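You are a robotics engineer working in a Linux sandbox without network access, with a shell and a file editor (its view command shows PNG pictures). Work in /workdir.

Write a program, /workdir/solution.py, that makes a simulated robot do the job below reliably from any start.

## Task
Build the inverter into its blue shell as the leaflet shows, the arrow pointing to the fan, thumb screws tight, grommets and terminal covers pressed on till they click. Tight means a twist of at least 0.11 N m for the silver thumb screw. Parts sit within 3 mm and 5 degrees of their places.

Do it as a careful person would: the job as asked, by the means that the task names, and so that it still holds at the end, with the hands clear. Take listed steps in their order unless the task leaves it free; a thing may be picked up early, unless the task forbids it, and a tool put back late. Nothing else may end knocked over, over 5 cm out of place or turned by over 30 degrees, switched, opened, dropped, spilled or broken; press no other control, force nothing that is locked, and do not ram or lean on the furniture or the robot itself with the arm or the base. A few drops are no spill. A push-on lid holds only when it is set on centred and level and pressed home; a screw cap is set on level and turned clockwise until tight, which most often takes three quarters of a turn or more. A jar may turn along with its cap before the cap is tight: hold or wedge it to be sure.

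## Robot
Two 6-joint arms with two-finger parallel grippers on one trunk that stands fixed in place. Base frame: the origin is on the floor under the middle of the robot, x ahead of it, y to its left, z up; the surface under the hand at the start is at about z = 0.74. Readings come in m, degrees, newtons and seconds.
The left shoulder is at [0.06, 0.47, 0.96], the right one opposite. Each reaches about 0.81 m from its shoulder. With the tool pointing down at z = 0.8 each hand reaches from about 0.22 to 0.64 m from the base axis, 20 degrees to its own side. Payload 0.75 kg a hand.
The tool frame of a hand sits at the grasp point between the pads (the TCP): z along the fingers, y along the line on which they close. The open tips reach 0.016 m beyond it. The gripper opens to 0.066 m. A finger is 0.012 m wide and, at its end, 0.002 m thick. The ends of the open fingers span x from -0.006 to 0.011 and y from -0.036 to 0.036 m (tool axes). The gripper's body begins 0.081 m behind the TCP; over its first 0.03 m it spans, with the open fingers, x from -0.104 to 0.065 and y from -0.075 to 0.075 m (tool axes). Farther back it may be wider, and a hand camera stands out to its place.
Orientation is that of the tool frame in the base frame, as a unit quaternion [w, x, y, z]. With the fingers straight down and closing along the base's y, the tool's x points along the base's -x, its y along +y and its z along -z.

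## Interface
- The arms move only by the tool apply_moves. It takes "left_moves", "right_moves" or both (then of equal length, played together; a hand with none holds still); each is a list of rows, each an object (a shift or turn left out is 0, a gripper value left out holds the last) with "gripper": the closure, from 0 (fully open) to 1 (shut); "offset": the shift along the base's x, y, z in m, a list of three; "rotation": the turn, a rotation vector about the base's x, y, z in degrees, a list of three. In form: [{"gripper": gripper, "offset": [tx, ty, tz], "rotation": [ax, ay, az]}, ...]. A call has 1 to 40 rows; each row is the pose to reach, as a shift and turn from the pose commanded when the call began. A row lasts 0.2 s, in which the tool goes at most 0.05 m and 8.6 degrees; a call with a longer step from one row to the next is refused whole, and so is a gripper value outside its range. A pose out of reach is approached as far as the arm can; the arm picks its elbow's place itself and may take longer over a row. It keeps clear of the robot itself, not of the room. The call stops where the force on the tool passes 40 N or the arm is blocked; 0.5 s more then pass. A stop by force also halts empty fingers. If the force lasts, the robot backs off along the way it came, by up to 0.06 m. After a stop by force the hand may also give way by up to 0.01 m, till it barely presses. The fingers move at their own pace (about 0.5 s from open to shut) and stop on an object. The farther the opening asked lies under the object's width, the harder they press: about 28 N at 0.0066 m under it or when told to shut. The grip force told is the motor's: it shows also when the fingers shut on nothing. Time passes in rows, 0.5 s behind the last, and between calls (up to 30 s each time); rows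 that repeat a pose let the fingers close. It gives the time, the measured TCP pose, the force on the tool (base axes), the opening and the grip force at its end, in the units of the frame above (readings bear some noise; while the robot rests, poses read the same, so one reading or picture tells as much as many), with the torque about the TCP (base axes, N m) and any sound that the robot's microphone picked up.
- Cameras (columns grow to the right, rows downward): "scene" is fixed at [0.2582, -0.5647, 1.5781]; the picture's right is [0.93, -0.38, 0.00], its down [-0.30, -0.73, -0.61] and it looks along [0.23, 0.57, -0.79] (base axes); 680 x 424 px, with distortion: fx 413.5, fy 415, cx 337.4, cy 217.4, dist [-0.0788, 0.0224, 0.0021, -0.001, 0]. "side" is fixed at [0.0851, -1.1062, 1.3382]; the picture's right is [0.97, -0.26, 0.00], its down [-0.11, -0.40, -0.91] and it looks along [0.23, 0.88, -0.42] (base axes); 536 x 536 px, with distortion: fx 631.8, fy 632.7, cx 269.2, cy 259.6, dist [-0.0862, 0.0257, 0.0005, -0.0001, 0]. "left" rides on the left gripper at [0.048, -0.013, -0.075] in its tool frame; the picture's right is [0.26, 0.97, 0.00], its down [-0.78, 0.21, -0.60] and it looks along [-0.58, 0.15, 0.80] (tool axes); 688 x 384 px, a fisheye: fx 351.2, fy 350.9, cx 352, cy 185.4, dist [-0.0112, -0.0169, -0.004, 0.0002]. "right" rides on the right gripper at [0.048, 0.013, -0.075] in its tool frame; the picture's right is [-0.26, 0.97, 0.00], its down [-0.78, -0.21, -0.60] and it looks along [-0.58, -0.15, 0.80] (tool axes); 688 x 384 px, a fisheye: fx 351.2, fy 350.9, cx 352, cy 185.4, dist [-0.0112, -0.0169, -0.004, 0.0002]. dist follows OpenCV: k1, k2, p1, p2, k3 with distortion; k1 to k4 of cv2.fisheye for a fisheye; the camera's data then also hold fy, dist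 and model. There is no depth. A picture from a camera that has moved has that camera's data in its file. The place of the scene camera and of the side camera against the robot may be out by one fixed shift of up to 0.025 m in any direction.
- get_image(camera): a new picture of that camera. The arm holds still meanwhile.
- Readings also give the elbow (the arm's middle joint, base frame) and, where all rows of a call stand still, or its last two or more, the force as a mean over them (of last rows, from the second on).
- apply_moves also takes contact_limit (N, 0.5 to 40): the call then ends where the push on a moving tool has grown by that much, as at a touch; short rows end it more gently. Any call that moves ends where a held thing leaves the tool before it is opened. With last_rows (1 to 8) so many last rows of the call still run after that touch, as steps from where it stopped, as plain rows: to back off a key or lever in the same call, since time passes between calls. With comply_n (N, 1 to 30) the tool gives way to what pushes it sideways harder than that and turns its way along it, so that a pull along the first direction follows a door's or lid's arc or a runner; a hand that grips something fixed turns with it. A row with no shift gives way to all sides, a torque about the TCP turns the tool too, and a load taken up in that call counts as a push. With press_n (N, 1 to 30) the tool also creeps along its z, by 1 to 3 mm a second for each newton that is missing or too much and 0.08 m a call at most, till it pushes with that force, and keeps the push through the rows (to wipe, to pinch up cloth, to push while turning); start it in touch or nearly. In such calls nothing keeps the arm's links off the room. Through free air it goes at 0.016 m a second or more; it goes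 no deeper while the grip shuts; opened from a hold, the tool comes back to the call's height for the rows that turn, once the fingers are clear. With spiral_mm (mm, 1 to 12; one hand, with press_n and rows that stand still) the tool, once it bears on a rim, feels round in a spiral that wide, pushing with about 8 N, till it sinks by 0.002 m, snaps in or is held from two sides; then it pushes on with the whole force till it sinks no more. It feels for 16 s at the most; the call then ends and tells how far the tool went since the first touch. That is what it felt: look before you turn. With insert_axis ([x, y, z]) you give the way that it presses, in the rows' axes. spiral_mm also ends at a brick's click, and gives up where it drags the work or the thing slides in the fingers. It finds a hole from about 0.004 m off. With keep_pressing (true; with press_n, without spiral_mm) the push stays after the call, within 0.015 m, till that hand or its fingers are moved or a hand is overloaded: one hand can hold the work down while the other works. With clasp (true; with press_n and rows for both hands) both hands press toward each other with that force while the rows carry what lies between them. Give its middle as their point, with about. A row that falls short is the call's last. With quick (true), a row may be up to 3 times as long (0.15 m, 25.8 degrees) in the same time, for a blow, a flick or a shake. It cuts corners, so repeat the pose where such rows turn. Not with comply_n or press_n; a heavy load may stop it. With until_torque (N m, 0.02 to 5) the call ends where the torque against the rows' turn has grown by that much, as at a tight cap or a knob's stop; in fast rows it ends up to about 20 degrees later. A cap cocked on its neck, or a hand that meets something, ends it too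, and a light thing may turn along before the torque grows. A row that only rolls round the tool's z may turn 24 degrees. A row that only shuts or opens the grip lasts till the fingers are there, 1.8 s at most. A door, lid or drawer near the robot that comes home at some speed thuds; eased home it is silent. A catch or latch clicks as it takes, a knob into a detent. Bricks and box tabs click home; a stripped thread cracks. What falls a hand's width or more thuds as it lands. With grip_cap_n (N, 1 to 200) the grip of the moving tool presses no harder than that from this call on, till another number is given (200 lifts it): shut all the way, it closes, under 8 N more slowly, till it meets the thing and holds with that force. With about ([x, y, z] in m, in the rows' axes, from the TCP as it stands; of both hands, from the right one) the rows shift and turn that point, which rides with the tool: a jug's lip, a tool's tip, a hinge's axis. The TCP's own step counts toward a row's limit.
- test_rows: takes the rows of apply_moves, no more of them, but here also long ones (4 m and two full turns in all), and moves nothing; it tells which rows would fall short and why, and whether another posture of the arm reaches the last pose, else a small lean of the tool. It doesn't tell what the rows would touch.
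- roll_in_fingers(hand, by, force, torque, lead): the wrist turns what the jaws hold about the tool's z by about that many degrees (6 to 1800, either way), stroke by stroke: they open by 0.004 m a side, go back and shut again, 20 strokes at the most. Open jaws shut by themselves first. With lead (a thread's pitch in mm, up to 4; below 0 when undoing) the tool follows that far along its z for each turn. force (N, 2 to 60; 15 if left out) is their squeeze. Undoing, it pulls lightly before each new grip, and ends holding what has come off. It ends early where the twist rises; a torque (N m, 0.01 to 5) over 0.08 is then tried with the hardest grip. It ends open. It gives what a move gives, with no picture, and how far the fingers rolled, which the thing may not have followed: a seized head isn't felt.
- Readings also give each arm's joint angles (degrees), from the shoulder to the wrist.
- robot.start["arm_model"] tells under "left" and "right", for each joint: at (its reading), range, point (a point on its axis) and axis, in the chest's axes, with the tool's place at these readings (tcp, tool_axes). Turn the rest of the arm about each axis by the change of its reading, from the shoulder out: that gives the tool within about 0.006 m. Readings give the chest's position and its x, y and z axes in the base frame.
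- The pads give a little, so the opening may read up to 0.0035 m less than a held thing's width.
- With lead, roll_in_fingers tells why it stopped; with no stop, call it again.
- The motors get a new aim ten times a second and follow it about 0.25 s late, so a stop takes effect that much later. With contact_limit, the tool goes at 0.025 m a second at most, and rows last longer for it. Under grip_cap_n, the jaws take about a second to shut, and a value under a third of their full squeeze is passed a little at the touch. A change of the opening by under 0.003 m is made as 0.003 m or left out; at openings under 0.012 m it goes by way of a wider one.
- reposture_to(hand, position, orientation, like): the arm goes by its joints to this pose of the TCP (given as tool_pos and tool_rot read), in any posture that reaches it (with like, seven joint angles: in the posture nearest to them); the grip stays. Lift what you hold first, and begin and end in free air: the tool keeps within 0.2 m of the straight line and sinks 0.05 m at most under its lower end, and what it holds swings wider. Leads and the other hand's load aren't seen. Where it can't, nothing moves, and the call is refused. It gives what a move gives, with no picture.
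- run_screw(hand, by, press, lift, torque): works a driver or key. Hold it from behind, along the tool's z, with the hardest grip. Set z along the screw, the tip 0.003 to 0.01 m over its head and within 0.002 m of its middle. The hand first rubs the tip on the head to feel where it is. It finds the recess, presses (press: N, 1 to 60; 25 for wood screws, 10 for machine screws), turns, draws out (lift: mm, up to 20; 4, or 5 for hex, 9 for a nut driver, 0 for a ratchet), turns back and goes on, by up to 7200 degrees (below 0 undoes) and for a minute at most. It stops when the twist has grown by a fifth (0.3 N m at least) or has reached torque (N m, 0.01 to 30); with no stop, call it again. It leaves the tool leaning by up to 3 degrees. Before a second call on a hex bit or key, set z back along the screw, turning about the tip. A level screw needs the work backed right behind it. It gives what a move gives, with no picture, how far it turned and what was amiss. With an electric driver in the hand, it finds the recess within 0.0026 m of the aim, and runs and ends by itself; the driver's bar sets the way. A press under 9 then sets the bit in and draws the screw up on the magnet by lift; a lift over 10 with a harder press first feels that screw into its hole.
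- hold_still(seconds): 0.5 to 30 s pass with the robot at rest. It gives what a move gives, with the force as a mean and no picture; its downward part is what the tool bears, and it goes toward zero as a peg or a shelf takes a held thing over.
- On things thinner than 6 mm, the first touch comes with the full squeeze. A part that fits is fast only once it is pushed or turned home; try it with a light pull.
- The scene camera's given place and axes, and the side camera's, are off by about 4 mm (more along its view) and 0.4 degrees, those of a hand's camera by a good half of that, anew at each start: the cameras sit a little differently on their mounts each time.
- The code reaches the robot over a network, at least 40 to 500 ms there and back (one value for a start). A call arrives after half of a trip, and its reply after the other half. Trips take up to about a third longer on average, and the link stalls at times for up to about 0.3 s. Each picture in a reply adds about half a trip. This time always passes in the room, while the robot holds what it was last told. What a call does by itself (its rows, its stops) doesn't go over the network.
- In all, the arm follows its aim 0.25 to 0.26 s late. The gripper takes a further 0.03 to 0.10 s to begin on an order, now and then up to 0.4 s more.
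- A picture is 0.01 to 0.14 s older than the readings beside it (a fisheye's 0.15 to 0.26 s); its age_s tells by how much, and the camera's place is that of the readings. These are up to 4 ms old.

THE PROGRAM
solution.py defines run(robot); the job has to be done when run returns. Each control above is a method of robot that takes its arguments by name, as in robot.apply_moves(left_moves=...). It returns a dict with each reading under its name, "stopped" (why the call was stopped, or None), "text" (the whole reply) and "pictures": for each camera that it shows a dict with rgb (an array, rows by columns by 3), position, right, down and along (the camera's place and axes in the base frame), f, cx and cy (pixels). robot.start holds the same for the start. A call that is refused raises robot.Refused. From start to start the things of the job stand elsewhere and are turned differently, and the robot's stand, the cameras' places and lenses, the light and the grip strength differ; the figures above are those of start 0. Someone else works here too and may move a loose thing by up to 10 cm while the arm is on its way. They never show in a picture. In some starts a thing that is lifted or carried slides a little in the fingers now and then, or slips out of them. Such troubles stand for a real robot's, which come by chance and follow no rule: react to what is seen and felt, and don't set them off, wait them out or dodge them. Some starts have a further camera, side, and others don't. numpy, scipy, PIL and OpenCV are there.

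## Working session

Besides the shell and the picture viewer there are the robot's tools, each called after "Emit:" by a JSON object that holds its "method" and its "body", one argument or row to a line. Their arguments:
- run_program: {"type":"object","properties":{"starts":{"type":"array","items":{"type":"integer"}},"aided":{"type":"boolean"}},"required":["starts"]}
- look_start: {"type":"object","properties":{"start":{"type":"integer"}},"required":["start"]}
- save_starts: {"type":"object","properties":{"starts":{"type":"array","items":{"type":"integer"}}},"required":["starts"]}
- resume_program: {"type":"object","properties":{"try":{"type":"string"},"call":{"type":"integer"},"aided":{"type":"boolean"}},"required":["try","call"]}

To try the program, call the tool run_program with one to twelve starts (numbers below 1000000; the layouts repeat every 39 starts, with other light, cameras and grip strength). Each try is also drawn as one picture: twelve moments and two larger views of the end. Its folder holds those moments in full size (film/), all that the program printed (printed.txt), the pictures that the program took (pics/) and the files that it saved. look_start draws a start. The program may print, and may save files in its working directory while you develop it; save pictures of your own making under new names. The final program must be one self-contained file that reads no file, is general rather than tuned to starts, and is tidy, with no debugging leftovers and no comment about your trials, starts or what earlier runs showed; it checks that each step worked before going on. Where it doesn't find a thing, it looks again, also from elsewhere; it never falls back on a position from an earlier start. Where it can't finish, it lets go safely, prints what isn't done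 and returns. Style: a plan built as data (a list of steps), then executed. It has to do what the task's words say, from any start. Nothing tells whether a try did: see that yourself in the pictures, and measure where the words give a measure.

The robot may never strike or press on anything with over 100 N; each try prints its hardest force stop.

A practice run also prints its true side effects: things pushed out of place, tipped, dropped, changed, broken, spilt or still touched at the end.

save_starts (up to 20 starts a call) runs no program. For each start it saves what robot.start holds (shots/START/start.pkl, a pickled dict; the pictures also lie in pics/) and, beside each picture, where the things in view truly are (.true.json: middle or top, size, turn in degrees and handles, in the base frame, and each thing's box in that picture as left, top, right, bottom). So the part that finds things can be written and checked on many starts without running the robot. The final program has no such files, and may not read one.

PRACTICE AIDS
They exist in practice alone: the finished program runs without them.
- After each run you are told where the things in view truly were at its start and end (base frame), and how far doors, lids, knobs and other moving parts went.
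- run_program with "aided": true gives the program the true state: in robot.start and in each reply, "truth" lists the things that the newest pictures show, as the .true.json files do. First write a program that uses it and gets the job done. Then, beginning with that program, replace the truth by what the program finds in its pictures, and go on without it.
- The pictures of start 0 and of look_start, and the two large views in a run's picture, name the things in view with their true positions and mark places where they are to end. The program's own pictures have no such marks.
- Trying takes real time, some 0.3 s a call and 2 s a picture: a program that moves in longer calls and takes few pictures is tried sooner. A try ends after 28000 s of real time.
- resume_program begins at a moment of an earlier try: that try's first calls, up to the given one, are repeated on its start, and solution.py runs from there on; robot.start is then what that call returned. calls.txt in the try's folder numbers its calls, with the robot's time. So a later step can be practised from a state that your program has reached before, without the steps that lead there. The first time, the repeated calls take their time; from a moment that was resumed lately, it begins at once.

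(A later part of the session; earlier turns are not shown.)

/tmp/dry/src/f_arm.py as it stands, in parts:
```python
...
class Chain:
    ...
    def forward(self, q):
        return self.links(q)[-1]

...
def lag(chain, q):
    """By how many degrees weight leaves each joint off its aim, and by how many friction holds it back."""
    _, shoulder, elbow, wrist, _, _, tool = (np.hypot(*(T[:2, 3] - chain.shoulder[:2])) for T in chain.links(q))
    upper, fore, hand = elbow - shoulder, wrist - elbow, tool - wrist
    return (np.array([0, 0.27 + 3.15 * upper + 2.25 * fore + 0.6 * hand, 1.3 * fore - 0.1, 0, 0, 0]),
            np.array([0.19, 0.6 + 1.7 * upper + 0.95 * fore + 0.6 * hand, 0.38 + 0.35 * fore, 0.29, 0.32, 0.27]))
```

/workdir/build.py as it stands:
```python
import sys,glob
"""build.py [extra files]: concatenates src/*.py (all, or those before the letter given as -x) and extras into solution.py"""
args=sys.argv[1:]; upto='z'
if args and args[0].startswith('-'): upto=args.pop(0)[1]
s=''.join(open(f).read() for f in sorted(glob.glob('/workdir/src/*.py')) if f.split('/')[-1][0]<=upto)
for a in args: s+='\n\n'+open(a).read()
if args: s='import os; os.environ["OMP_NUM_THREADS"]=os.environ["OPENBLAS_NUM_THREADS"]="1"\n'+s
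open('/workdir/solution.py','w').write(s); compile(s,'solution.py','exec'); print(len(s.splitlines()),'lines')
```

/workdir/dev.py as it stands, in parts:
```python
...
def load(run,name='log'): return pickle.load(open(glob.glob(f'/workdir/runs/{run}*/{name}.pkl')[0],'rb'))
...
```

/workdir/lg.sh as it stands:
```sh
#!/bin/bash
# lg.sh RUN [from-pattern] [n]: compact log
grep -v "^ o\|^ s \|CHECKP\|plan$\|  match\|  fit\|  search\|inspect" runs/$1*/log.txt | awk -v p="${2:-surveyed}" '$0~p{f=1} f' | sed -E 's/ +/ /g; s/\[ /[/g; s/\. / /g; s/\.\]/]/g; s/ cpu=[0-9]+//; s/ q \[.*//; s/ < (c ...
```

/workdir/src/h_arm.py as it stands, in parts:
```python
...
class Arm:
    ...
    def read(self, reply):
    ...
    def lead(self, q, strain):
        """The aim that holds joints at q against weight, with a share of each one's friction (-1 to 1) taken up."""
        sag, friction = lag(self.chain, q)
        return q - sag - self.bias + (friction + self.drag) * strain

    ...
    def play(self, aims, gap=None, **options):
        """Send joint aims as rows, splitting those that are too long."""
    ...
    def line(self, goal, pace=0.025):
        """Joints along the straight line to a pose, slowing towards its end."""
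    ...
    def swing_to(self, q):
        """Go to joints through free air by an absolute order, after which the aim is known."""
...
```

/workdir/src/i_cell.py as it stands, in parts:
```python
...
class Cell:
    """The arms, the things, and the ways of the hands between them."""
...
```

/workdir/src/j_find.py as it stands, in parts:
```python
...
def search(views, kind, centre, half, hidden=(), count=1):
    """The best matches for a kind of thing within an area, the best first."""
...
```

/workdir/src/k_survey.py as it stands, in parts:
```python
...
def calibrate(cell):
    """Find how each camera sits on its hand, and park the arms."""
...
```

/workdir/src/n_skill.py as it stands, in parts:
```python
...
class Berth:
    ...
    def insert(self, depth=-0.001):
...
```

```bash
cd /workdir && W=170 ./lg.sh 032_start6 "take fan" 120 | grep -v "^ shut\|inhand" | head -80
```

```text
== t=253 c=123 take fan[517 -95 771] y-180 t2 right tilt 0 w 16.6
== t=273 c=132 bring fan to seat [406 4.7 742.7] q None
 entered 0.0266 [-0.6 1.1 20.4 -2.4 0.6 -0 ] F [4.3 5.8 -1.8] gap 15.2
 sunk True [-0.1 0.6 0.2 0.3 -0.1 0.1] F [-4.1 -5.5 -3 ] gap 15.2
 result fan True [-0.3 1.8 -1.5 0.5 0.1 -0.1] true[409 -4 771] y-1 t88 case true[410 113 769] y89 t0
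 TROUBLE ('the fan end does not sit right',) @ check_fit
== t=326 c=160 take fan[406 -0 769] y-1 t0 left tilt 0 w 16.6
== t=347 c=171 bring fan to seat [405.6 3 742.5]
 entered 0.0266 [-0.2 -1.3 28.2 0.2 -0.2 -0.1] F [-8.2 9.5 -1.5] gap 15.2
 sunk False [-0.3 -2.2 26.9 -0.6 -0.1 -0.3] F [3.6 -6.7 4 ] gap 15.2
 entered 0.0266 [-0.1 -1.7 26.4 0.2 0 -0.2] F [-3.5 3.8 -0.7] gap 15.2
 sunk False [2 -2.8 28.6 -0.8 -0.7 -0 ] F [-7.5 11.7 -0.8] gap 15.2
 entered 0.0266 [-1 1.7 27.7 2 0.7 -0.1] F [-7.9 10.1 -2.1] gap 15.2
 sunk False [-1 1.5 3.6 0.3 0.1 0.2] F [-7.4 10 -1.6] gap 15.2
 entered 0.0266 [0.2 2 21.4 1.6 0.8 0 ] F [9.3 -13.3 -0.3] gap 15.2
 sunk False [0.6 0.6 5.5 0.1 -0.1 0.1] F [-9.5 12.4 -0.1] gap 15.2
 entered 0.0266 [-1.8 2.1 25 1.2 0.5 -0.1] F [-1.1 2.3 -1.6] gap 15.2
 sunk True [-0.8 1.7 1.5 0.6 -1.5 -0 ] F [-6.4 7.7 -0.7] gap 15.2
 result fan True [-1.9 2.1 0.1 -0.7 -0.6 -0.2] true[402 -1 771] y-2 t88 case true[406 116 769] y88 t0
 TROUBLE ('the fan end does not sit right',) @ check_fit
== t=492 c=265 take fan[397 3 770] y-2 t1 left tilt 0 w 16.6
== t=517 c=281 bring fan to seat [399.1 5.5 742.5]
 entered 0.0266 [-0.5 -1.2 27.2 -0.6 0.2 -0.3] F [7.4 -11 6 ] gap 15.2
 sunk False [0 -3.2 27.1 -0.6 -0.3 -0 ] F [1.3 -4.9 4 ] gap 15.2
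 entered 0.0266 [0.5 -0.7 28 -0.6 0.3 0.1] F [-5.1 5.3 -1.8] gap 15.2
 sunk False [2.4 -0.8 4.9 -0.4 -0.3 0.4] F [-8.3 10.4 -1.2] gap 15.2
 entered 0.0266 [1.2 -2.1 29.6 0.3 0.1 0.4] F [-6.7 9 -1.3] gap 15.2
 sunk False [2.7 -3 29.5 -0.9 -0.5 -0 ] F [4.5 -6.8 2 ] gap 15.2
 entered 0.0266 [0.5 -2.3 30.1 -0.3 0.2 0.1] F [-7.4 10.1 -1.1] gap 15.2
 sunk False [0.7 -3.3 28.4 -0.6 -0.5 -0 ] F [-5.8 9.5 -0.5] gap 15.2
 entered 0.0266 [-0.3 -1.3 27.3 -0 0.2 -0 ] F [2.5 -4.9 1.4] gap 15.2
 sunk False [-0.1 -1.5 27.1 -0.5 -0.2 -0 ] F [-4.9 5 0.8] gap 15.2
 TROUBLE ('the fan end does not go in',) @ insert < set_in
== t=607 c=340 bring fan to seat [399.1 5.4 742.5]
 entered 0.0266 [-0.4 -1.7 26.4 -0.6 0.1 -0.1] F [0 -2.6 -0.2] gap 15.2
 sunk False [0.8 -3 24.9 -0.5 -0.3 0.1] F [4.7 -7.7 2.1] gap 15.2
 entered 0.0266 [-0.5 -1.3 26.9 1.3 0.3 -0.3] F [-2.9 1.6 -0.7] gap 15.2
 sunk False [0.2 -1.7 26.8 -0.4 -0.2 -0.3] F [-3.3 3.9 -1.1] gap 15.2
 entered 0.0266 [0.7 0 27.1 0.5 0.1 0.2] F [-6.5 9.7 -1.8] gap 15.2
 sunk True [0.5 -0 1.9 -0 -0.2 0.3] F [3.9 -3.6 2.9] gap 15.2
 result fan True [0.9 0.3 0.8 -1 -0.9 0 ] true[403 -2 771] y-2 t88 case true[406 115 769] y88 t0
 result fan True [1 0.5 0.5 -1.1 -0.7 -0 ] true[403 -2 771] y-2 t88 case true[406 115 769] y88 t0
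== t=676 c=384 slide to [0.5 0.1] -165 9
== t=676 c=384 take low[403 118 769] y88 t0 left tilt 0 w 3
 slid low[462 62 770] y-166 t0 true[466 59 769] y-166 t0
== t=715 c=406 take out[518 -167 770] y0 t3 right tilt 0 w 24.1
== t=738 c=418 bring out to seat [352.9 34.6 742.9]
 entered 0.0266 [1.1 -0.8 21.9 -1 -0.2 -0.1] F [3.9 7.7 -1 ] gap 23.7
 sunk True [0.7 -0.5 1.3 -0.2 0.1 0 ] F [-0.6 -1.3 -0.8] gap 23.7
 result out True [0.4 0.6 1.3 -0.9 -0 0.2] true[363 33 770] y-76 t88 case true[465 59 769] y-166 t0
== t=763 c=433 take up[309 -185 761] y93 t0 right tilt 30 w 41.6
== t=783 c=443 bring up to seat [462.4 62.7 770.1]
 entered 0.029 [-0.1 -0.5 28.4 0.6 0 0.4] F [3.3 7.7 -3 ] gap 41.4
 sunk False [-2.5 -1.1 16 -0.1 1 0.3] F [0.3 4.8 3 ] gap 41.4
 entered 0.029 [-0.3 -0.8 27.7 -0.9 0.4 0.5] F [8.1 14.4 -1.6] gap 41.8
 sunk False [-1.1 -1.5 29.8 -0.4 0.4 0.3] F [-8.6 -16 -4.3] gap 41.4
 entered 0.029 [1.4 1.1 24.4 1.1 -0.7 0.2] F [-4.1 -8.1 -4.5] gap 41.4
 sunk True [-1.3 -0 0.6 -0.1 0.3 -0.3] F [2.7 2.4 -3 ] gap 41.4
 result up True [-2 -0.9 2.5 0.7 0.8 0.2] true[467 60 791] y14 t0 case true[465 59 769] y-166 t0
 TROUBLE ('the upper shell does not sit right',) @ check_fit < check_lid
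== t=894 c=513 take up[464 64 794] y-166 t1 left tilt 0 w 41.6
== t=917 c=523 bring up to seat [462.3 62.8 770.1]
 entered 0.029 [0 0.3 29.7 -1 0.2 -0 ] F [-9.1 8.9 -4.3] gap 41.4
 sunk False [-0.5 0.9 29.4 0.6 0.5 0.1] F [-0.9 1.7 0 ] gap 41.4
 entered 0.029 [-0.4 0.5 30.1 0.1 0.3 -0.1] F [-8.3 8.2 -4.9] gap 41.4
 sunk False [-0.7 1.4 28.2 0.4 0.4 0 ] F [2.2 -1.9 -0.1] gap 41.4
 entered 0.029 [-0.4 0.8 29.8 -0.7 0.1 0.1] F [-8.4 9.2 -4.5] gap 41.4
 sunk False [-1.1 2.3 29.6 0.8 0.5 0.1] F [-7.9 6.6 -4 ] gap 41.4
 entered 0.029 [-0.8 2.1 32 1 0.6 0.1] F [4 -5.9 -3.3] gap 41.4
 sunk False [-1.3 2.9 30.1 0.7 0.4 0 ] F [-4.6 4.6 -3.8] gap 41.4
 entered 0.029 [-0.9 0.7 30.5 0.1 0.1 0.2] F [-2.4 2.6 -3.8] gap 41.4
 sunk False [-1.5 3 27.9 0.7 0.4 -0 ] F [-3.1 3.6 -4.2] gap 42.2
 TROUBLE ('the upper shell does not go in',) @ insert < set_in
== t=1022 c=597 bring up to seat [462.3 62.8 770.1]
 entered 0.029 [0.5 0.4 29.8 -1.3 0 -0.1] F [-5.2 3.5 -3.4] gap 41.8
 sunk False [-0.5 2 31.2 0.6 0.5 0 ] F [3 -3 2.9] gap 41.8
 entered 0.029 [-0.4 0.3 32.2 -1.3 0.1 0 ] F [-0.3 0.8 0.2] gap 41.8
 sunk False [-1.8 2.3 32.8 0.7 0.4 0.2] F [7.5 -8.6 8 ] gap 42.2
 entered 0.029 [-0.4 1 32 -0.4 -0.1 -0.4] F [7.1 -7.4 8.6] gap 42.2
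 sunk False [-0.6 1 33 0.8 0.3 -0.2] F [-9.1 7.5 3.5] gap 42.2
```

```bash
cd /workdir && python - <<'E'
import re,glob,numpy as np
for f in sorted(glob.glob('runs/032*/log.txt')):
    cur=None; out=[]
    for l in open(f):
        if l.startswith('=='):
            if cur and out: print(f[9:16],cur,' '.join(out))
            m=re.search(r'bring (\w+) to (\w+).* q (.*)',l); cur=None; out=[]
            if m and (m[2]!='bench'): cur=m[1]+' '+re.sub(r' +',' ',re.sub(r'\.\d*','',m[3]))
        elif l.startswith(' s '):
            m=re.search(r'n=(\d+) left=([\d.]+)',l); out.append(f'{m[1]}/{float(m[2]):.1f}')
        elif 'sunk' in l: out.append('OK' if 'True' in l else 'X')
        elif 'TROUBLE' in l: out.append('T')
E
awk '/t=517/{f=1} f' runs/032_start6/log.txt | grep -v "^ o" | head -14 | cut -c1-150
```

```text
start2/ scr1 [ 48 65 52 60 72 -112] 2/0.6 0/0.3 OK
start2/ up [ 44 54 50 11 65 -49] 10/3.5 5/1.1 OK T
start2/ up [ 44 54 48 10 66 -48] 10/1.8 6/1.4 X 8/1.2 4/0.9 OK T
start2/ up [ 43 53 52 11 64 130] 7/1.0 6/0.7 OK T
start2/ up [ 43 52 53 12 63 129] 6/0.8 0/0.9 OK T
start2/ up [ 43 51 54 12 62 128] 2/0.8 7/1.6 X 2/0.6 0/0.3 OK
start2/ scr1 [ 45 43 67 1 66 140] 9/1.7 0/0.5 OK 4/1.2 6/2.8 2/0.6 4/0.9 5/0.9 3/1.1 4/1.0 T 1/0.5 2/1.2 3/0.8 0/0.9 3/0.8 2/0.6 2/0.8
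start2/ scr0 [ 36 37 108 64 48 47] 2/0.7 0/0.8 OK
start2/ scr0 [ 40 50 55 1 72 139] 7/0.9 0/0.8 OK 3/1.1 3/1.1 2/1.0 6/3.3 0/0.5 2/0.9 6/1.2 6/2.2 3/1.1 6/1.3 3/1.0 0/1.0 0/0.9
start27 fan [ 46 29 104 -11 39 -125] 4/1.3 2/0.9 OK
start27 out [ 60 60 43 -6 71 -120] 10/5.6 9/1.0 X 10/0.9 1/0.8 X 6/1.4 10/1.7 T
start27 out [ 60 59 44 -7 69 -119] 4/1.2 4/1.1 X 2/0.8 2/1.2 OK
start27 up [ 50 42 70 2 65 -41] 5/0.7 0/0.7 X 3/1.1 5/1.5 OK T
start27 up [ 50 43 70 2 66 -41] 2/1.0 2/1.2 OK T
start27 up [ 51 43 69 1 67 -40] 6/1.5 8/1.4 X 8/1.4 3/1.0 OK T
start27 up [ 51 43 70 2 66 -41 ] 4/1.2 2/0.9 X 3/1.1 0/0.9 OK T
start27 up [ 50 43 69 2 67 -41] 2/1.2 0/0.8 OK T
start27 up [ 50 43 69 2 66 -41] 1/0.9 1/0.8 OK T
start27 up [ 50 42 70 2 65 -41] 9/1.0 1/1.0 X 6/1.2 1/1.1 OK T
start3/ gro1 [52 55 57 -3 67 -7] 10/1.4 3/0.5
start3/ gro2 [ 42 63 41 2 77 100] 2/1.1 0/0.6
start3/ gro0 [39 56 55 -2 66 38] 4/1.4 5/1.2
start3/ gro3 [48 40 87 -2 51 45] 3/0.6 0/0.6
start3/ liner [ 50 55 57 0 70 -43] T
start3/ liner [ 49 56 56 2 71 -46] T
start3/ liner [ 49 56 54 1 73 -45] T
start3/ liner [ 49 55 57 1 70 -45] T
start3/ liner [ 49 56 56 2 71 -44] T
start3/ liner [ 49 55 57 2 70 -43] T
start6/ scr1 [41 51 77 9 93 8 ] 3/1.3 0/0.4 OK
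start6/ fan None 6/1.3 5/1.5 OK T
start6/ fan [ 53 58 47 1 72 -129] 4/0.8 3/0.9 X 3/1.1 4/1.3 X 6/1.4 9/1.4 X 8/1.5 2/0.9 X 5/1.4 3/0.8 OK T
start6/ fan [ 53 56 50 1 72 -129] 10/1.5 0/0.6 X 8/0.9 0/0.9 X 2/0.9 0/0.5 X 2/1.1 0/0.8 X 2/1.0 0/0.7 X T
start6/ fan [ 53 56 50 1 71 -130] 4/1.1 0/0.9 X 2/0.9 3/1.0 X 2/0.7 2/0.7 OK
start6/ out [ 59 60 42 -2 76 133 ] 1/0.8 0/0.7 OK
start6/ up [ 60 61 39 -27 58 -127] 7/0.8 5/0.9 X 3/1.1 8/1.1 X 10/2.5 6/0.7 OK T
start6/ up [ 46 52 51 -1 73 -119] 7/1.4 4/1.3 X 5/1.2 2/1.1 X 6/0.9 0/1.0 X 9/1.4 6/1.4 X 3/1.3 0/0.7 X T
start6/ up [ 46 51 54 -0 69 -120] 4/1.2 7/1.7 X 6/1.1 7/1.6 X 2/0.8 8/1.7 X 2/1.1 0/1.0 X 10/0.9 3/1.1 X T T
start9/ liner [ 52 57 54 15 62 -43] 2/0.6 0/1.0 X 2/0.8 0/0.7 T
== t=517 c=281 cpu=65 bring fan to seat [399.1   5.5 742.5] q [  53.7   56.9   50.     1.3   72.5 -129.8]
 s n=10 left=1.52 [ 0.9 -0.8  1.5 -0.5 -0.2 -0.3]
 s n=0 left=0.59 [ 0.7 -0.8  2.3 -0.6 -0.1 -0.2]
  entered 0.0266 [-0.5 -1.2 27.2 -0.6  0.2 -0.3] F [  7.4 -11.    6. ] gap 15.2
  sunk False [ 0.  -3.2 27.1 -0.6 -0.3 -0. ] F [ 1.3 -4.9  4. ] gap 15.2
 s n=8 left=0.94 [ 0.8 -1.   3.6 -0.6  0.2  0.1]
 s n=0 left=0.90 [ 0.9 -0.9  3.6 -0.6  0.2  0.1]
  entered 0.0266 [ 0.5 -0.7 28.  -0.6  0.3  0.1] F [-5.1  5.3 -1.8] gap 15.2
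  sunk False [ 2.4 -0.8  4.9 -0.4 -0.3  0.4] F [-8.3 10.4 -1.2] gap 15.2
 s n=2 left=0.95 [ 0.5 -1.3  2.6 -0.2 -0.   0.2]
 s n=0 left=0.54 [ 0.4 -0.7  2.5  0.3  0.2  0.4]
  entered 0.0266 [ 1.2 -2.1 29.6  0.3  0.1  0.4] F [-6.7  9.  -1.3] gap 15.2
  sunk False [ 2.7 -3.  29.5 -0.9 -0.5 -0. ] F [ 4.5 -6.8  2. ] gap 15.2
 s n=2 left=1.05 [ 0.4 -1.   1.2 -0.1  0.1 -0.1]
```

```bash
cd /workdir && W=200 ./lg.sh 032_start2 "Done|take scr" 400 | grep -v "^ entered xx" | awk '/take scr/{n++} n>=1' | tail -n +1 | awk '/bring scr. to strip/{f=1} f' | head -100
```

```text
runs/032_start2/log.txt:== t=247 c=123 bring scr1 to strip [307.9 72.6 761.5]
runs/032_start2/log.txt: entered 0.010000000000000002 [0.9 0.2 8.8 0.7 -0.3 0.2] F [-3.5 -4.6 1 ] gap 13.5
runs/032_start2/log.txt: sunk True [1.9 0.2 0.6 0.1 -0.1 -0.1] F [-5.3 -4.3 -1.1] gap 13.5
runs/032_start2/log.txt: result scr1 True [1.8 -0.3 0.3 2.6 -0 0 ] true[308 69 755] y-47 t0 case true[554 19 769] y97 t0
runs/032_start2/log.txt:== t=270 c=138 slide to [0.5 -0 ] 90 7
runs/032_start2/log.txt:== t=270 c=138 take low[553 23 770] y98 t0 left tilt 22 w 3
runs/032_start2/log.txt: shut 3.0 [0.1 0.2 -0.3 0.2 0.3 -0.4] low[553 22 770] y98 t0 true[554 19 769] y97 t0
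runs/032_start2/log.txt: slid low[468 -22 770] y89 t0 true[469 -23 769] y89 t0
runs/032_start2/log.txt:== t=303 c=156 take up[367 -337 761] y92 t0 right tilt 15 w 41.6
runs/032_start2/log.txt: shut 41.6 [-1.1 0.4 0.1 0.3 0.2 0.2] up[367 -337 761] y-88 t0 true[367 -339 761] y-88 t0
runs/032_start2/log.txt: inhand 41.6 [-1.4 0.4 -0.2 0.4 0.3 -0.1]
runs/032_start2/log.txt:== t=326 c=167 bring up to seat [468 -21.6 770.1]
runs/032_start2/log.txt: entered 0.029 [-1.3 1 26 1.4 0.6 -0.2] F [-8.7 -7.5 -5.3] gap 41.6
runs/032_start2/log.txt: sunk True [2 -1.5 1 -0.3 -0.4 -0.3] F [5.4 4.8 -2.7] gap 41.6
runs/032_start2/log.txt: result up True [1.3 -1.3 1.3 -0.1 -0 -0.4] true[470 -23 791] y89 t0 case true[469 -23 769] y89 t0
runs/032_start2/log.txt: TROUBLE ('the upper shell does not sit right',) @ check_fit < check_lid
runs/032_start2/log.txt:== t=381 c=199 take up[469 -20 792] y89 t0 right tilt 15 w 41.6
runs/032_start2/log.txt: shut 41.6 [-0.1 0.5 1 0.5 0.7 0.1] up[469 -20 792] y89 t0 true[470 -23 791] y89 t0
runs/032_start2/log.txt: inhand 41.6 [0.2 0.2 -2 0.1 -0.3 0.2]
runs/032_start2/log.txt:== t=408 c=214 bring up to seat [467.9 -20.4 770.2]
runs/032_start2/log.txt: entered 0.029 [-0.4 0.3 26.4 0.1 -0 0.1] F [8.6 9.4 -2.6] gap 41.6
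runs/032_start2/log.txt: sunk False [1.7 -0.5 12.5 -0.5 -0.3 0.2] F [-4 -3.4 -4.5] gap 41.6
runs/032_start2/log.txt: entered 0.029 [-0.9 1.1 29 -0.6 0 -0 ] F [-8.9 -7.8 -5.3] gap 41.6
runs/032_start2/log.txt: sunk True [1.9 -0.1 1.7 -0.3 -0.7 -0 ] F [8.1 7.6 -4 ] gap 41.6
runs/032_start2/log.txt: result up True [1.5 0.4 2 -0.1 0.1 0.1] true[468 -21 791] y89 t0 case true[469 -23 769] y89 t0
runs/032_start2/log.txt: TROUBLE ('the upper shell does not sit right',) @ check_fit < check_lid
runs/032_start2/log.txt:== t=490 c=268 take scr0[384 109 747] y91 t90 left tilt 90 w 14.8
runs/032_start2/log.txt: shut 13.5 [1.4 -0.7 0.1 -0.1 -0.4 0 ] scr0[384 109 747] y-94 t90 true[386 107 747] y177 t90
runs/032_start2/log.txt: inhand 13.5 [0.2 2.8 -2.4 -0.7 0.1 0.2]
runs/032_start2/log.txt:== t=513 c=278 bring scr0 to bench [610 405 747.4]
runs/032_start2/log.txt: entered 0.0 [3.4 -3 -1 0.1 -0 -0.4] F [-2.3 0 -0.5] gap 13.5
runs/032_start2/log.txt: sunk True [2.5 0.1 -1 0 0.1 -0.5] F [-5 1 -1.6] gap 13.5
runs/032_start2/log.txt:== t=532 c=289 seek scr0
runs/032_start2/log.txt: -> scr0[615 402 747] y163 t90 true[616 395 747] y180 t90
runs/032_start2/log.txt:== t=537 c=293 take up[467 -19 792] y90 t0 right tilt 15 w 41.6
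runs/032_start2/log.txt: shut 41.6 [-0.9 0.1 -0.2 -0.1 0.1 -0.5] up[468 -18 792] y-91 t0 true[468 -21 791] y89 t0
runs/032_start2/log.txt: inhand 41.6 [-0.5 0.2 0.4 0 -0 0.5]
runs/032_start2/log.txt:== t=557 c=303 bring up to seat [468.3 -19.3 770.6]
runs/032_start2/log.txt: entered 0.029 [-0.1 0.3 30.3 0.2 0.4 -0 ] F [4.4 3.5 -3 ] gap 41.6
runs/032_start2/log.txt: sunk True [-2.3 1.2 1 0.5 0.2 -0.1] F [-8.2 -8.5 -3.5] gap 41.6
runs/032_start2/log.txt: result up True [-4.9 0.5 4.6 0.7 2.2 0.5] true[471 -19 791] y89 t0 case true[470 -22 769] y89 t0
runs/032_start2/log.txt: TROUBLE ('the upper shell does not sit right',) @ check_fit < check_lid
runs/032_start2/log.txt:== t=604 c=334 take up[470 -15 796] y-90 t2 right tilt 15 w 41.6
runs/032_start2/log.txt: shut 41.6 [-0.8 -0.6 -0.4 -0.1 -0.2 -0.1] up[470 -15 794] y-90 t1 true[471 -19 791] y89 t0
runs/032_start2/log.txt: inhand 41.6 [-0.4 -0.4 -1.5 -0.8 -0.8 -0.4]
runs/032_start2/log.txt:== t=617 c=342 bring up to seat [469.4 -18.8 770.7]
runs/032_start2/log.txt: entered 0.029 [0.2 -0.3 26.2 0.3 -0.1 0.1] F [2.1 2 -3.2] gap 41.6
runs/032_start2/log.txt: sunk True [-3.8 1.8 0.4 0.2 0.5 0 ] F [-0.6 -0.1 -2 ] gap 41.6
runs/032_start2/log.txt: result up True [-6 0.3 4.5 0.8 1.8 0.9] true[471 -18 791] y90 t0 case true[470 -23 769] y90 t0
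runs/032_start2/log.txt: TROUBLE ('the upper shell does not sit right',) @ check_fit < check_lid
runs/032_start2/log.txt:== t=654 c=366 take up[469 -14 796] y-90 t2 right tilt 15 w 41.6
runs/032_start2/log.txt: shut 41.6 [-0.7 0.4 -0.5 0.1 -0.3 0 ] up[470 -15 794] y-90 t1 true[471 -18 791] y90 t0
runs/032_start2/log.txt: inhand 41.6 [-0.3 -0.6 -1.8 -1.1 -0.9 -0.4]
runs/032_start2/log.txt:== t=670 c=377 bring up to seat [469.1 -19.3 770.7]
runs/032_start2/log.txt: entered 0.029 [1.6 -1.5 24.8 -0.9 -0.8 -0.1] F [-7.3 -7.5 -4.8] gap 41.6
runs/032_start2/log.txt: sunk False [-0.9 0.6 4.4 0.1 0.2 -0 ] F [-9.3 -9.3 -3.4] gap 41.6
runs/032_start2/log.txt: entered 0.029 [0.8 -0.8 25.2 -0.4 -0.3 0 ] F [6.9 6.1 -2.7] gap 41.6
runs/032_start2/log.txt: sunk True [0.9 -0.8 1.4 -0.1 0.1 -0.1] F [-6.9 -6.9 -3.4] gap 41.6
runs/032_start2/log.txt: result up True [0.5 -2 0.6 1.2 0.2 1.1] true[468 -24 791] y90 t0 case true[469 -23 769] y90 t0
runs/032_start2/log.txt:== t=717 c=410 take scr1[307 71 756] y-135 t3 left tilt 0 w 14.8
runs/032_start2/log.txt: shut 13.3 [0.6 0.1 0.6 -0.1 -0 -0.1] scr1[309 69 756] y120 t3 true[308 69 755] y-47 t0
runs/032_start2/log.txt: inhand 13.3 [1.4 -0.2 -3.9 -0.1 0.6 0.2]
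runs/032_start2/log.txt:== t=739 c=420 bring scr1 to seat [430.6 81.7 808.9]
runs/032_start2/log.txt: entered 0.01 [-1.7 -1.3 6.7 0.2 0.4 1.9] F [-4.8 4.9 -1.8] gap 13.3
runs/032_start2/log.txt: sunk True [0.1 -0.3 4.7 -0.3 -0 0.2] F [0.8 -0.1 -0.7] gap 13.3
runs/032_start2/log.txt: wind 280 -0.02 0.01 0.07 0.00 0.05 0.03 0.00 0.03 gap 13.3 F [1.3 -3.8 0.8]
runs/032_start2/log.txt: head [-0 0 3.3] true[432 79 807] y-174 t0
runs/032_start2/log.txt: wind 280 -0.06 0.05 0.01 0.07 0.05 0.01 -0.02 0.01 gap 13.3 F [5.9 -5.9 3.5]
runs/032_start2/log.txt: head [-0 -0 3.4] true[433 80 806] y-90 t0
runs/032_start2/log.txt: wind 280 0.01 0.02 0.08 0.05 0.04 0.06 0.09 0.01 gap 13.3 F [-0.4 -1.5 5.3]
runs/032_start2/log.txt: head [-0.6 -3.1 4.1] true[428 84 806] y-10 t0
runs/032_start2/log.txt: wind 280 0.01 0.04 0.02 0.05 0.05 0.04 0.05 0.00 gap 13.3 F [5.4 -5.9 2.1]
runs/032_start2/log.txt: head [-1.6 -3.3 4.1] true[425 84 805] y71 t0
runs/032_start2/log.txt: wind 280 0.00 0.09 -0.01 0.04 0.00 0.10 gap 13.4 F [4.6 -6.8 2.7]
runs/032_start2/log.txt: head [-2.8 -3.1 0.6] true[420 87 805] y-125 t0
runs/032_start2/log.txt: wind 28 -0.03 0.05 0.02 0.06 0.06 0.02 0.06 0.02 gap 12.1 F [3.3 -1 2.2]
runs/032_start2/log.txt: head [-3.3 -2.1 0.2] true[420 88 805] y-152 t0
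runs/032_start2/log.txt: wind 280 0.04 0.06 0.04 0.06 -0.01 0.05 0.06 0.05 gap 13.4 F [-7 8.6 0.2]
runs/032_start2/log.txt: head [-3.3 -1.9 0.5] true[417 92 804] y-74 t0
runs/032_start2/log.txt: wind 280 0.02 0.07 0.09 0.04 0.04 0.04 0.11 gap 13.4 F [-1.8 3.9 -0.2]
runs/032_start2/log.txt: TROUBLE ('the thumb screw is not to be seen in its hole',) @ take_head < tighten
runs/032_start2/log.txt: head [-0.3 0.4 -0.3] true[417 100 804] y48 t0
runs/032_start2/log.txt: wind 280 -0.05 0.12 gap 13.3 F [-2.4 1.7 -0.7]
runs/032_start2/log.txt: head [-0.2 0.5 -0.2] true[416 100 804] y8 t0
runs/032_start2/log.txt: wind 28 -0.02 0.05 0.05 0.04 0.02 0.09 0.07 0.07 gap 13.4 F [-1.2 2.9 -0.1]
runs/032_start2/log.txt: head [-0.2 0.5 -0 ] true[416 100 804] y-19 t0
runs/032_start2/log.txt: wind 280 0.03 0.05 0.05 0.06 0.07 0.04 0.03 0.05 gap 13.4 F [-0.3 0.7 0.4]
runs/032_start2/log.txt: head [-0.2 0.5 -0.1] true[415 100 803] y66 t0
runs/032_start2/log.txt: wind 280 -0.04 0.06 0.06 0.05 0.06 0.05 0.09 0.20 gap 13.3 F [-2.3 2.4 -0.4]
runs/032_start2/log.txt: head [-0.2 0.6 -0.2] true[415 100 803] y161 t0
runs/032_start2/log.txt: wind 28 -0.02 0.20 0.15 0.17 0.24 0.24 0.17 0.20 gap 13.5 F [-4 4 -0.6]
runs/032_start2/log.txt: head [-0.2 0.7 -0.2] true[415 100 803] y147 t0
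runs/032_start2/log.txt: wind 28 -0.02 0.15 0.15 0.11 0.16 0.16 0.21 0.19 gap 13.3 F [-1.1 0.9 -0.4]
runs/032_start2/log.txt: head [-0.2 0.7 -0.3] true[415 100 803] y142 t0
runs/032_start2/log.txt: wind 28 0.04 0.19 0.19 0.14 0.12 0.09 0.14 0.18 gap 13.3 F [-0.7 1.1 -0.3]
runs/032_start2/log.txt: result scr1 True [-0.2 0.7 -0.2 2.1 1.3 -0 ] true[415 101 803] y139 t0 case true[455 0 769] y91 t0
runs/032_start2/log.txt:== t=1138 c=684 take scr0[615 402 747] y163 t90 left tilt 70 w 14.8
runs/032_start2/log.txt: TROUBLE ('the thumb screw lies otherwise than it seemed',) @ close_in < pick < shift_part < fetch
runs/032_start2/log.txt:== t=1160 c=692 take scr0[614 398 747] y178 t90 left tilt 45 w 14.8
runs/032_start2/log.txt: shut 13.4 [-0.1 0 -0.1 -0.1 -0.4 -0.2] scr0[614 399 747] y-2 t90 true[616 395 747] y180 t90
```

```bash
cd /workdir && python - <<'E'
import glob,numpy as np
np.set_printoptions(linewidth=200,precision=2,suppress=True)
D=np.vstack([np.loadtxt(f) for f in glob.glob('runs/032*/nudges.txt')]); print(len(D))
step,got,bias,drag=D[:,1:7],D[:,7:13],D[:,13:19],D[:,19:25]
for j in range(6):
    z=step[:,j]==0; g=got[:,j]*np.sign(step[:,j]); s=abs(step[:,j])
    print(j,'idle: n',z.sum(),'moved>.1',(abs(got[z,j])>.1).mean().round(2),'rms',got[z,j].std().round(3),'| bias sd',bias[:,j].std().round(2),'drag',drag[:,j].mean().round(2),drag[:,j].std().round(2))
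    for lo,hi in ((.1,.25),(.25,.4),(.4,.7),(.7,3)):
        m=(s>lo)&(s<=hi)
        if m.sum()>8: print('    ',lo,hi,m.sum(),'asked',s[m].mean().round(2),'got pct',np.percentile(g[m],[10,25,50,75,90]),'err sd',(g-s)[m].std().round(2))
E
sed -n 1,400p runs/032_start6/nudges.txt | awk 'NR>120 && NR<136 {for(i=1;i<=19;i++) printf "%s%.2f", (i==2||i==8||i==14)?" | ":" ", $i; print ""}'
```

```text
685
0 idle: n 626 moved>.1 0.01 rms 0.034 | bias sd 0.04 drag 0.01 0.02
     0.1 0.25 30 asked 0.18 got pct [0.01 0.08 0.13 0.2  0.27] err sd 0.08
     0.25 0.4 19 asked 0.32 got pct [0.16 0.25 0.29 0.32 0.37] err sd 0.12
1 idle: n 243 moved>.1 0.03 rms 0.046 | bias sd 0.33 drag 0.05 0.13
     0.1 0.25 236 asked 0.18 got pct [-0.    0.04  0.12  0.28  0.48] err sd 0.23
     0.25 0.4 108 asked 0.31 got pct [0.01 0.12 0.27 0.45 0.64] err sd 0.25
     0.4 0.7 74 asked 0.52 got pct [0.22 0.34 0.5  0.7  0.91] err sd 0.27
     0.7 3 24 asked 1.1 got pct [0.45 0.55 0.89 1.08 1.56] err sd 0.33
2 idle: n 261 moved>.1 0.49 rms 0.327 | bias sd 0.31 drag 0.04 0.2
     0.1 0.25 144 asked 0.22 got pct [-0.11  0.02  0.26  0.48  0.7 ] err sd 0.39
     0.25 0.4 124 asked 0.32 got pct [-0.11  0.08  0.32  0.56  0.88] err sd 0.48
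     0.4 0.7 114 asked 0.52 got pct [0.11 0.34 0.54 0.8  1.11] err sd 0.37
     0.7 3 41 asked 1.02 got pct [0.39 0.68 1.09 1.45 1.8 ] err sd 0.47
3 idle: n 320 moved>.1 0.33 rms 0.107 | bias sd 0.12 drag -0.05 0.07
     0.1 0.25 252 asked 0.19 got pct [0.03 0.15 0.24 0.33 0.4 ] err sd 0.14
     0.25 0.4 64 asked 0.31 got pct [0.16 0.23 0.35 0.43 0.53] err sd 0.14
     0.4 0.7 28 asked 0.47 got pct [0.18 0.35 0.44 0.51 0.56] err sd 0.17
     0.7 3 19 asked 1.3 got pct [0.63 0.83 1.14 1.53 2.53] err sd 0.13
4 idle: n 522 moved>.1 0.69 rms 0.306 | bias sd 0.2 drag 0.01 0.13
     0.25 0.4 58 asked 0.34 got pct [0.09 0.17 0.34 0.52 0.62] err sd 0.24
     0.4 0.7 65 asked 0.54 got pct [0.05 0.31 0.57 0.71 0.95] err sd 0.31
     0.7 3 38 asked 1.11 got pct [0.68 0.72 0.89 1.4  2.02] err sd 0.24
5 idle: n 534 moved>.1 0.3 rms 0.119 | bias sd 0.1 drag -0.01 0.07
     0.1 0.25 14 asked 0.25 got pct [0.11 0.19 0.32 0.47 0.51] err sd 0.16
     0.25 0.4 101 asked 0.29 got pct [0.07 0.18 0.34 0.45 0.61] err sd 0.2
     0.4 0.7 23 asked 0.49 got pct [0.21 0.29 0.36 0.56 0.68] err sd 0.18
     0.7 3 12 asked 1.2 got pct [0.7  0.88 1.11 1.51 1.68] err sd 0.23
 2.00 | 0.00 -0.30 0.27 -0.22 0.00 0.00 | -0.02 -0.05 -0.80 -0.13 0.79 -0.20 | 0.07 0.66 -0.41 0.06 0.33 0.15
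 3.00 | 0.00 0.26 0.00 0.18 0.00 0.00 | -0.01 0.67 -0.48 0.74 0.47 -0.39 | 0.07 0.80 -0.41 0.26 0.33 0.15
 4.00 | 0.24 -0.14 0.00 -1.25 0.00 0.51 | 0.14 -0.14 0.19 -1.15 0.00 0.31 | 0.04 0.80 -0.41 0.30 0.33 0.08
 5.00 | 0.00 0.00 -0.27 0.22 0.00 0.00 | -0.02 0.02 0.13 0.47 -0.25 -0.39 | 0.04 0.80 -0.27 0.39 0.33 0.08
 6.00 | 0.00 -0.21 0.00 -0.23 0.00 0.48 | 0.00 -0.16 0.60 -0.22 -0.32 0.47 | 0.04 0.82 -0.27 0.39 0.33 0.08
 7.00 | 0.00 -0.22 -0.21 0.00 0.00 0.00 | 0.03 -0.25 -0.21 -0.18 0.06 -0.07 | 0.04 0.81 -0.27 0.39 0.33 0.08
 1.00 | 0.00 0.00 0.00 0.00 0.00 0.40 | 0.09 0.00 -0.10 -0.14 0.35 0.52 | 0.04 0.81 -0.27 0.39 0.33 0.12
 2.00 | 0.00 0.34 -0.48 -0.18 0.00 0.00 | -0.03 -0.01 -0.42 -0.32 0.30 -0.10 | 0.04 0.69 -0.25 0.34 0.33 0.12
 3.00 | 0.00 0.31 0.00 0.23 -0.36 0.00 | 0.01 -0.04 0.80 0.23 -0.60 -0.22 | 0.04 0.57 -0.25 0.35 0.25 0.12
 4.00 | 0.00 0.16 -0.42 0.00 0.00 0.27 | 0.02 0.22 0.52 0.02 -0.34 0.29 | 0.04 0.59 0.08 0.35 0.25 0.12
 5.00 | 0.00 -0.27 -0.48 -0.23 0.00 0.25 | 0.05 -0.55 -0.03 -0.47 -0.29 0.32 | 0.04 0.49 0.23 0.26 0.25 0.15
 1.00 | -0.77 0.18 -0.49 2.89 0.00 -1.04 | -0.82 0.46 -1.18 2.94 0.26 -1.22 | 0.02 0.59 -0.01 0.28 0.25 0.09
 2.00 | 0.00 0.48 -0.87 0.34 0.90 -0.37 | 0.01 0.03 -0.68 0.42 0.96 -0.52 | 0.02 0.44 0.06 0.31 0.27 0.04
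 3.00 | 0.00 0.76 -0.92 0.00 0.54 0.00 | -0.03 1.15 -1.66 0.11 1.02 -0.13 | 0.02 0.57 -0.20 0.31 0.43 0.04
 1.00 | 0.00 0.00 0.00 0.24 0.00 -0.29 | 0.01 -0.06 -0.03 0.41 0.23 -0.62 | 0.02 0.57 -0.20 0.37 0.43 -0.08
```

```bash
cd /workdir && python - <<'E'
import glob,numpy as np
np.set_printoptions(linewidth=200,precision=2,suppress=True)
D=np.vstack([np.loadtxt(f) for f in glob.glob('runs/032*/nudges.txt')]); 
n=D[:,0]; step,got,bias,drag=D[:,1:7],D[:,7:13],D[:,13:19],D[:,19:25]
z=step==0; e=got-step
for name,m in (('sh,el,pi idle',z[:,1]&z[:,2]&z[:,4]),('only sh',~z[:,1]&z[:,2]&z[:,4]),('only el',z[:,1]&~z[:,2]&z[:,4]),('sh+el',~z[:,1]&~z[:,2]&z[:,4]),('first',n==1),('later',n>2)):
    print(name,m.sum(),'rms err',np.sqrt((e[m]**2).mean(0)),'mean',e[m].mean(0))
print(np.corrcoef(e.T))
m=np.flatnonzero(n>1); print('lag1',[round(np.corrcoef(e[m,j],e[m-1,j])[0,1],2) for j in range(6)])
for j in (2,4):
    A=np.c_[step[m],np.sign(step[m]),e[m-1]]; c=np.linalg.lstsq(A,e[m,j],rcond=None)[0]; print(j,c,(e[m,j]-A@c).std(),e[m,j].std())
m=z[:,1]&z[:,2]&z[:,4]; print(np.c_[n,step,got][m][:14])
E
```

```text
sh,el,pi idle 56 rms err [0.06 0.04 0.17 0.18 0.17 0.16] mean [-0.01 -0.01 -0.01 -0.03  0.01 -0.02]
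only sh 122 rms err [0.04 0.23 0.34 0.12 0.26 0.14] mean [-0.01  0.01 -0.01  0.03 -0.   -0.03]
only el 116 rms err [0.03 0.05 0.38 0.12 0.29 0.13] mean [-0.   -0.01  0.02 -0.01 -0.03 -0.  ]
sh+el 228 rms err [0.03 0.26 0.48 0.13 0.36 0.15] mean [-0.   -0.   -0.   -0.   -0.02 -0.  ]
first 181 rms err [0.05 0.24 0.35 0.13 0.28 0.15] mean [-0.01 -0.   -0.04 -0.01  0.01  0.01]
later 356 rms err [0.04 0.19 0.4  0.13 0.31 0.13] mean [-0.    0.    0.01 -0.   -0.04 -0.  ]
[[ 1.    0.01 -0.01 -0.3  -0.03  0.28]
 [ 0.01  1.   -0.54  0.02  0.34 -0.09]
 [-0.01 -0.54  1.   -0.08 -0.69  0.06]
 [-0.3   0.02 -0.08  1.    0.07 -0.46]
 [-0.03  0.34 -0.69  0.07  1.   -0.06]
 [ 0.28 -0.09  0.06 -0.46 -0.06  1.  ]]
lag1 [np.float64(-0.0), np.float64(0.14), np.float64(0.22), np.float64(-0.05), np.float64(0.45), np.float64(0.09)]
2 [-0.43 -0.09  0.05 -0.23  0.11  0.05  0.01 -0.02  0.06  0.03 -0.08 -0.03 -0.13 -0.03  0.35 -0.12  0.18 -0.2 ] 0.38502135440410656 0.4026893723254939
4 [ 0.02  0.03 -0.1  -0.   -0.15 -0.03  0.02  0.08  0.02  0.    0.08  0.03  0.02  0.1   0.02 -0.03  0.36  0.18] 0.26531086111619606 0.30558508246713995
[[ 2.    0.    0.    0.    0.38  0.   -0.61  0.04 -0.02  0.01  0.2  -0.01 -0.68]
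 [ 2.    0.36  0.    0.   -0.46  0.    0.36  0.16  0.01 -0.07 -0.17  0.26 -0.07]
 [ 3.    0.29  0.    0.   -0.82  0.    0.62  0.36 -0.02  0.36 -1.17 -0.02  0.91]
 [ 1.    0.    0.    0.    0.18  0.   -0.26 -0.01  0.02 -0.06  0.28 -0.17 -0.19]
 [ 5.    0.    0.    0.   -0.31  0.    0.   -0.01  0.07 -0.03 -0.59 -0.1  -0.01]
 [ 6.    0.    0.    0.    0.37  0.    0.    0.   -0.03 -0.02  0.37  0.04 -0.1 ]
 [ 2.    0.    0.    0.   -0.17  0.    0.   -0.01  0.03 -0.19 -0.26  0.    0.17]
 [ 2.    0.    0.    0.   -0.17  0.    0.   -0.02 -0.    0.01 -0.12  0.01 -0.07]
 [ 7.    0.    0.    0.   -0.17  0.    0.    0.   -0.01  0.01  0.   -0.01 -0.  ]
 [ 8.    0.    0.    0.   -0.18  0.    0.    0.04 -0.07  0.06 -0.36 -0.06  0.07]
 [ 1.    0.23  0.    0.   -0.43  0.    0.    0.08 -0.    0.23 -0.46 -0.15  0.04]
 [ 4.    0.    0.    0.   -0.21  0.    0.   -0.02 -0.02  0.03 -0.02  0.1  -0.09]
 [ 2.    0.    0.    0.    0.18  0.    0.    0.03 -0.01  0.02  0.13 -0.   -0.01]
 [ 3.    0.22  0.    0.   -0.72  0.    0.    0.36  0.06  0.12 -0.87 -0.05  0.07]]
```

```bash
cd /workdir && cat > exp/dead.py <<'E'
import pickle
def run(robot):
    cell=Cell(robot); calibrate(cell); a=cell.arms[0]; out={}
    q0=np.array([50,42,52,0,80,-60.]); way=np.array([1,1,1,1,1,1.])
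    def rec(k): out.setdefault(k,[]).append(np.r_[a.aim,a.q,a.force,a.moment,np.delete(a.reply['left_joint angles'],2),a.reply['time']])
    def pre():
        a.swing_to(q0-3*way); a.play([a.lead(q,way) for q in np.linspace(q0-3*way,q0,12)[1:]]); return a.aim.copy()
    s=pre()
    for k in range(36): a.play([s+0.04*k*way]); rec('A')
    for k in range(6): a.play([a.aim]); rec('B')
    s=pre()
    for k in range(36): a.play([s+(0.04*k-.45)*way]*2+[s+0.04*k*way]*2); rec('C')
    s=pre()
    for k in range(24):
        aim=s+0.06*k*way; T=a.chain.forward(aim); x,y,z,w=Rotation.from_matrix(T[:3,:3]).as_quat()
        a.read(robot.reposture_to(hand='left',position=T[:3,3].tolist(),orientation=[w,x,y,z],like=np.insert(aim,2,0).tolist())); a.aim=aim; rec('D')
    for j in (1,2,4):
        s=pre(); s=a.lead(a.q,0); a.play([s]*2); e=np.eye(6)[j]; f=lag(a.chain,a.q)[1][j]
        for k in range(24): a.play([s+e*(f-.3+0.06*k)]); rec('E%d'%j)
    pickle.dump(out,open('dead.pkl','wb'))
E
python build.py exp/dead.py
```

```text
2548 lines
```

Emit:
{"method": "run_program", "body": {
  "starts": [9]
}}

```text
start 9: the program ran to its end; ended at 234 s after 191 calls; force stops 0; side effects: none; picture: runs/033_start9/film.png
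truly, at the start (base frame, m): blue lower shell middle [0.41, -0.03, 0.769], turned -90.0 degrees; pale green insulating liner middle [0.425, 0.245, 0.758], turned -90.0 degrees; tested circuit board middle [0.295, 0.281, 0.764], turned 3.0 degrees; pink thermal pad middle [0.51, 0.245, 0.758], turned -90.0 degrees; blue finned upper shell middle [0.302, -0.332, 0.761], turned -84.0 degrees; black fan end middle [0.47, -0.248, 0.771], turned -180.0 degrees; black outlet end middle [0.47, -0.32, 0.77], turned 0.0 degrees; black rubber grommet middle [0.535, -0.065, 0.749], turned 121.0 degrees; silver thumb screw middle [0.367, -0.18, 0.747], turned 47.0 degrees; black rubber grommet middle [0.311, 0.13, 0.749], turned 40.0 degrees; silver thumb screw middle [0.23, -0.097, 0.747], turned 158.0 degrees; black rubber grommet middle [0.21, 0.047, 0.749], turned 29.0 degrees; silver thumb screw middle [0.386, -0.227, 0.747], turned -3.0 degrees; black rubber grommet middle [0.305, -0.095, 0.749], turned 112.0 degrees; silver thumb screw middle [0.448, -0.4, 0.747], turned -94.0 degrees; black terminal cover middle [0.665, -0.213, 0.749], turned -140.0 degrees
truly, at the end (base frame, m): blue lower shell middle [0.41, -0.03, 0.769], turned -90.0 degrees; pale green insulating liner middle [0.425, 0.245, 0.758], turned -90.0 degrees; tested circuit board middle [0.295, 0.281, 0.764], turned 3.0 degrees; pink thermal pad middle [0.51, 0.245, 0.758], turned -90.0 degrees; blue finned upper shell middle [0.302, -0.332, 0.761], turned -84.0 degrees; black fan end middle [0.47, -0.248, 0.771], turned -180.0 degrees; black outlet end middle [0.47, -0.32, 0.77], turned 0.0 degrees; black rubber grommet middle [0.535, -0.065, 0.749], turned 121.0 degrees; silver thumb screw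 middle [0.367, -0.18, 0.747], turned 47.0 degrees; black rubber grommet middle [0.311, 0.13, 0.749], turned 40.0 degrees; silver thumb screw middle [0.23, -0.097, 0.747], turned 158.0 degrees; black rubber grommet middle [0.21, 0.047, 0.749], turned 29.0 degrees; silver thumb screw middle [0.386, -0.227, 0.747], turned -3.0 degrees; black rubber grommet middle [0.305, -0.095, 0.749], turned 112.0 degrees; silver thumb screw middle [0.448, -0.4, 0.747], turned -94.0 degrees; black terminal cover middle [0.665, -0.213, 0.749], turned -140.0 degrees
```

```bash
cd /workdir && cat > /tmp/p.py <<'E'
import pickle,glob,numpy as np,cv2
d=pickle.load(open(sorted(glob.glob('runs/*/dead.pkl'))[-1],'rb')); keys=[k for k in d if k!='B']
W,H=420,300; im=np.full((H*2,W*3,3),255,np.uint8); cols=[(0,0,0),(0,0,255),(0,160,0),(255,0,0),(0,160,255),(255,0,255)]
for n,k in enumerate(keys[:6]):
    D=np.array(d[k]); ox,oy=n%3*W,n//3*H; cv2.putText(im,k+' dt=%.1f'%np.diff(D[:,-1]).mean(),(ox+5,oy+15),0,.5,(0,0,0))
    for y in np.arange(-.5,2.1,.5): cv2.line(im,(ox,int(oy+H-70-y*110)),(ox+W-20,int(oy+H-70-y*110)),(220,220,220))
    for j in range(6):
        P=np.c_[ox+10+np.arange(len(D))*(W-40)/len(D),oy+H-70-(D[:,6+j]-D[0,6+j])*110].astype(np.int32); cv2.polylines(im,[P],False,cols[j],1,cv2.LINE_AA)
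cv2.imwrite('v/see.png',im); np.set_printoptions(precision=2,suppress=True,linewidth=200); B=np.array(d['B']); print(B[:,6:12]-B[0,6:12])
E
python /tmp/p.py
```

```text
[[ 0.    0.    0.    0.    0.    0.  ]
 [-0.04  0.07 -0.07  0.1   0.08 -0.04]
 [-0.03  0.08 -0.04  0.1   0.05 -0.03]
 [-0.02  0.07  0.03  0.1  -0.01 -0.03]
 [-0.01  0.13  0.01  0.1  -0.06 -0.02]
 [ 0.    0.13  0.04  0.1  -0.08 -0.01]]
```

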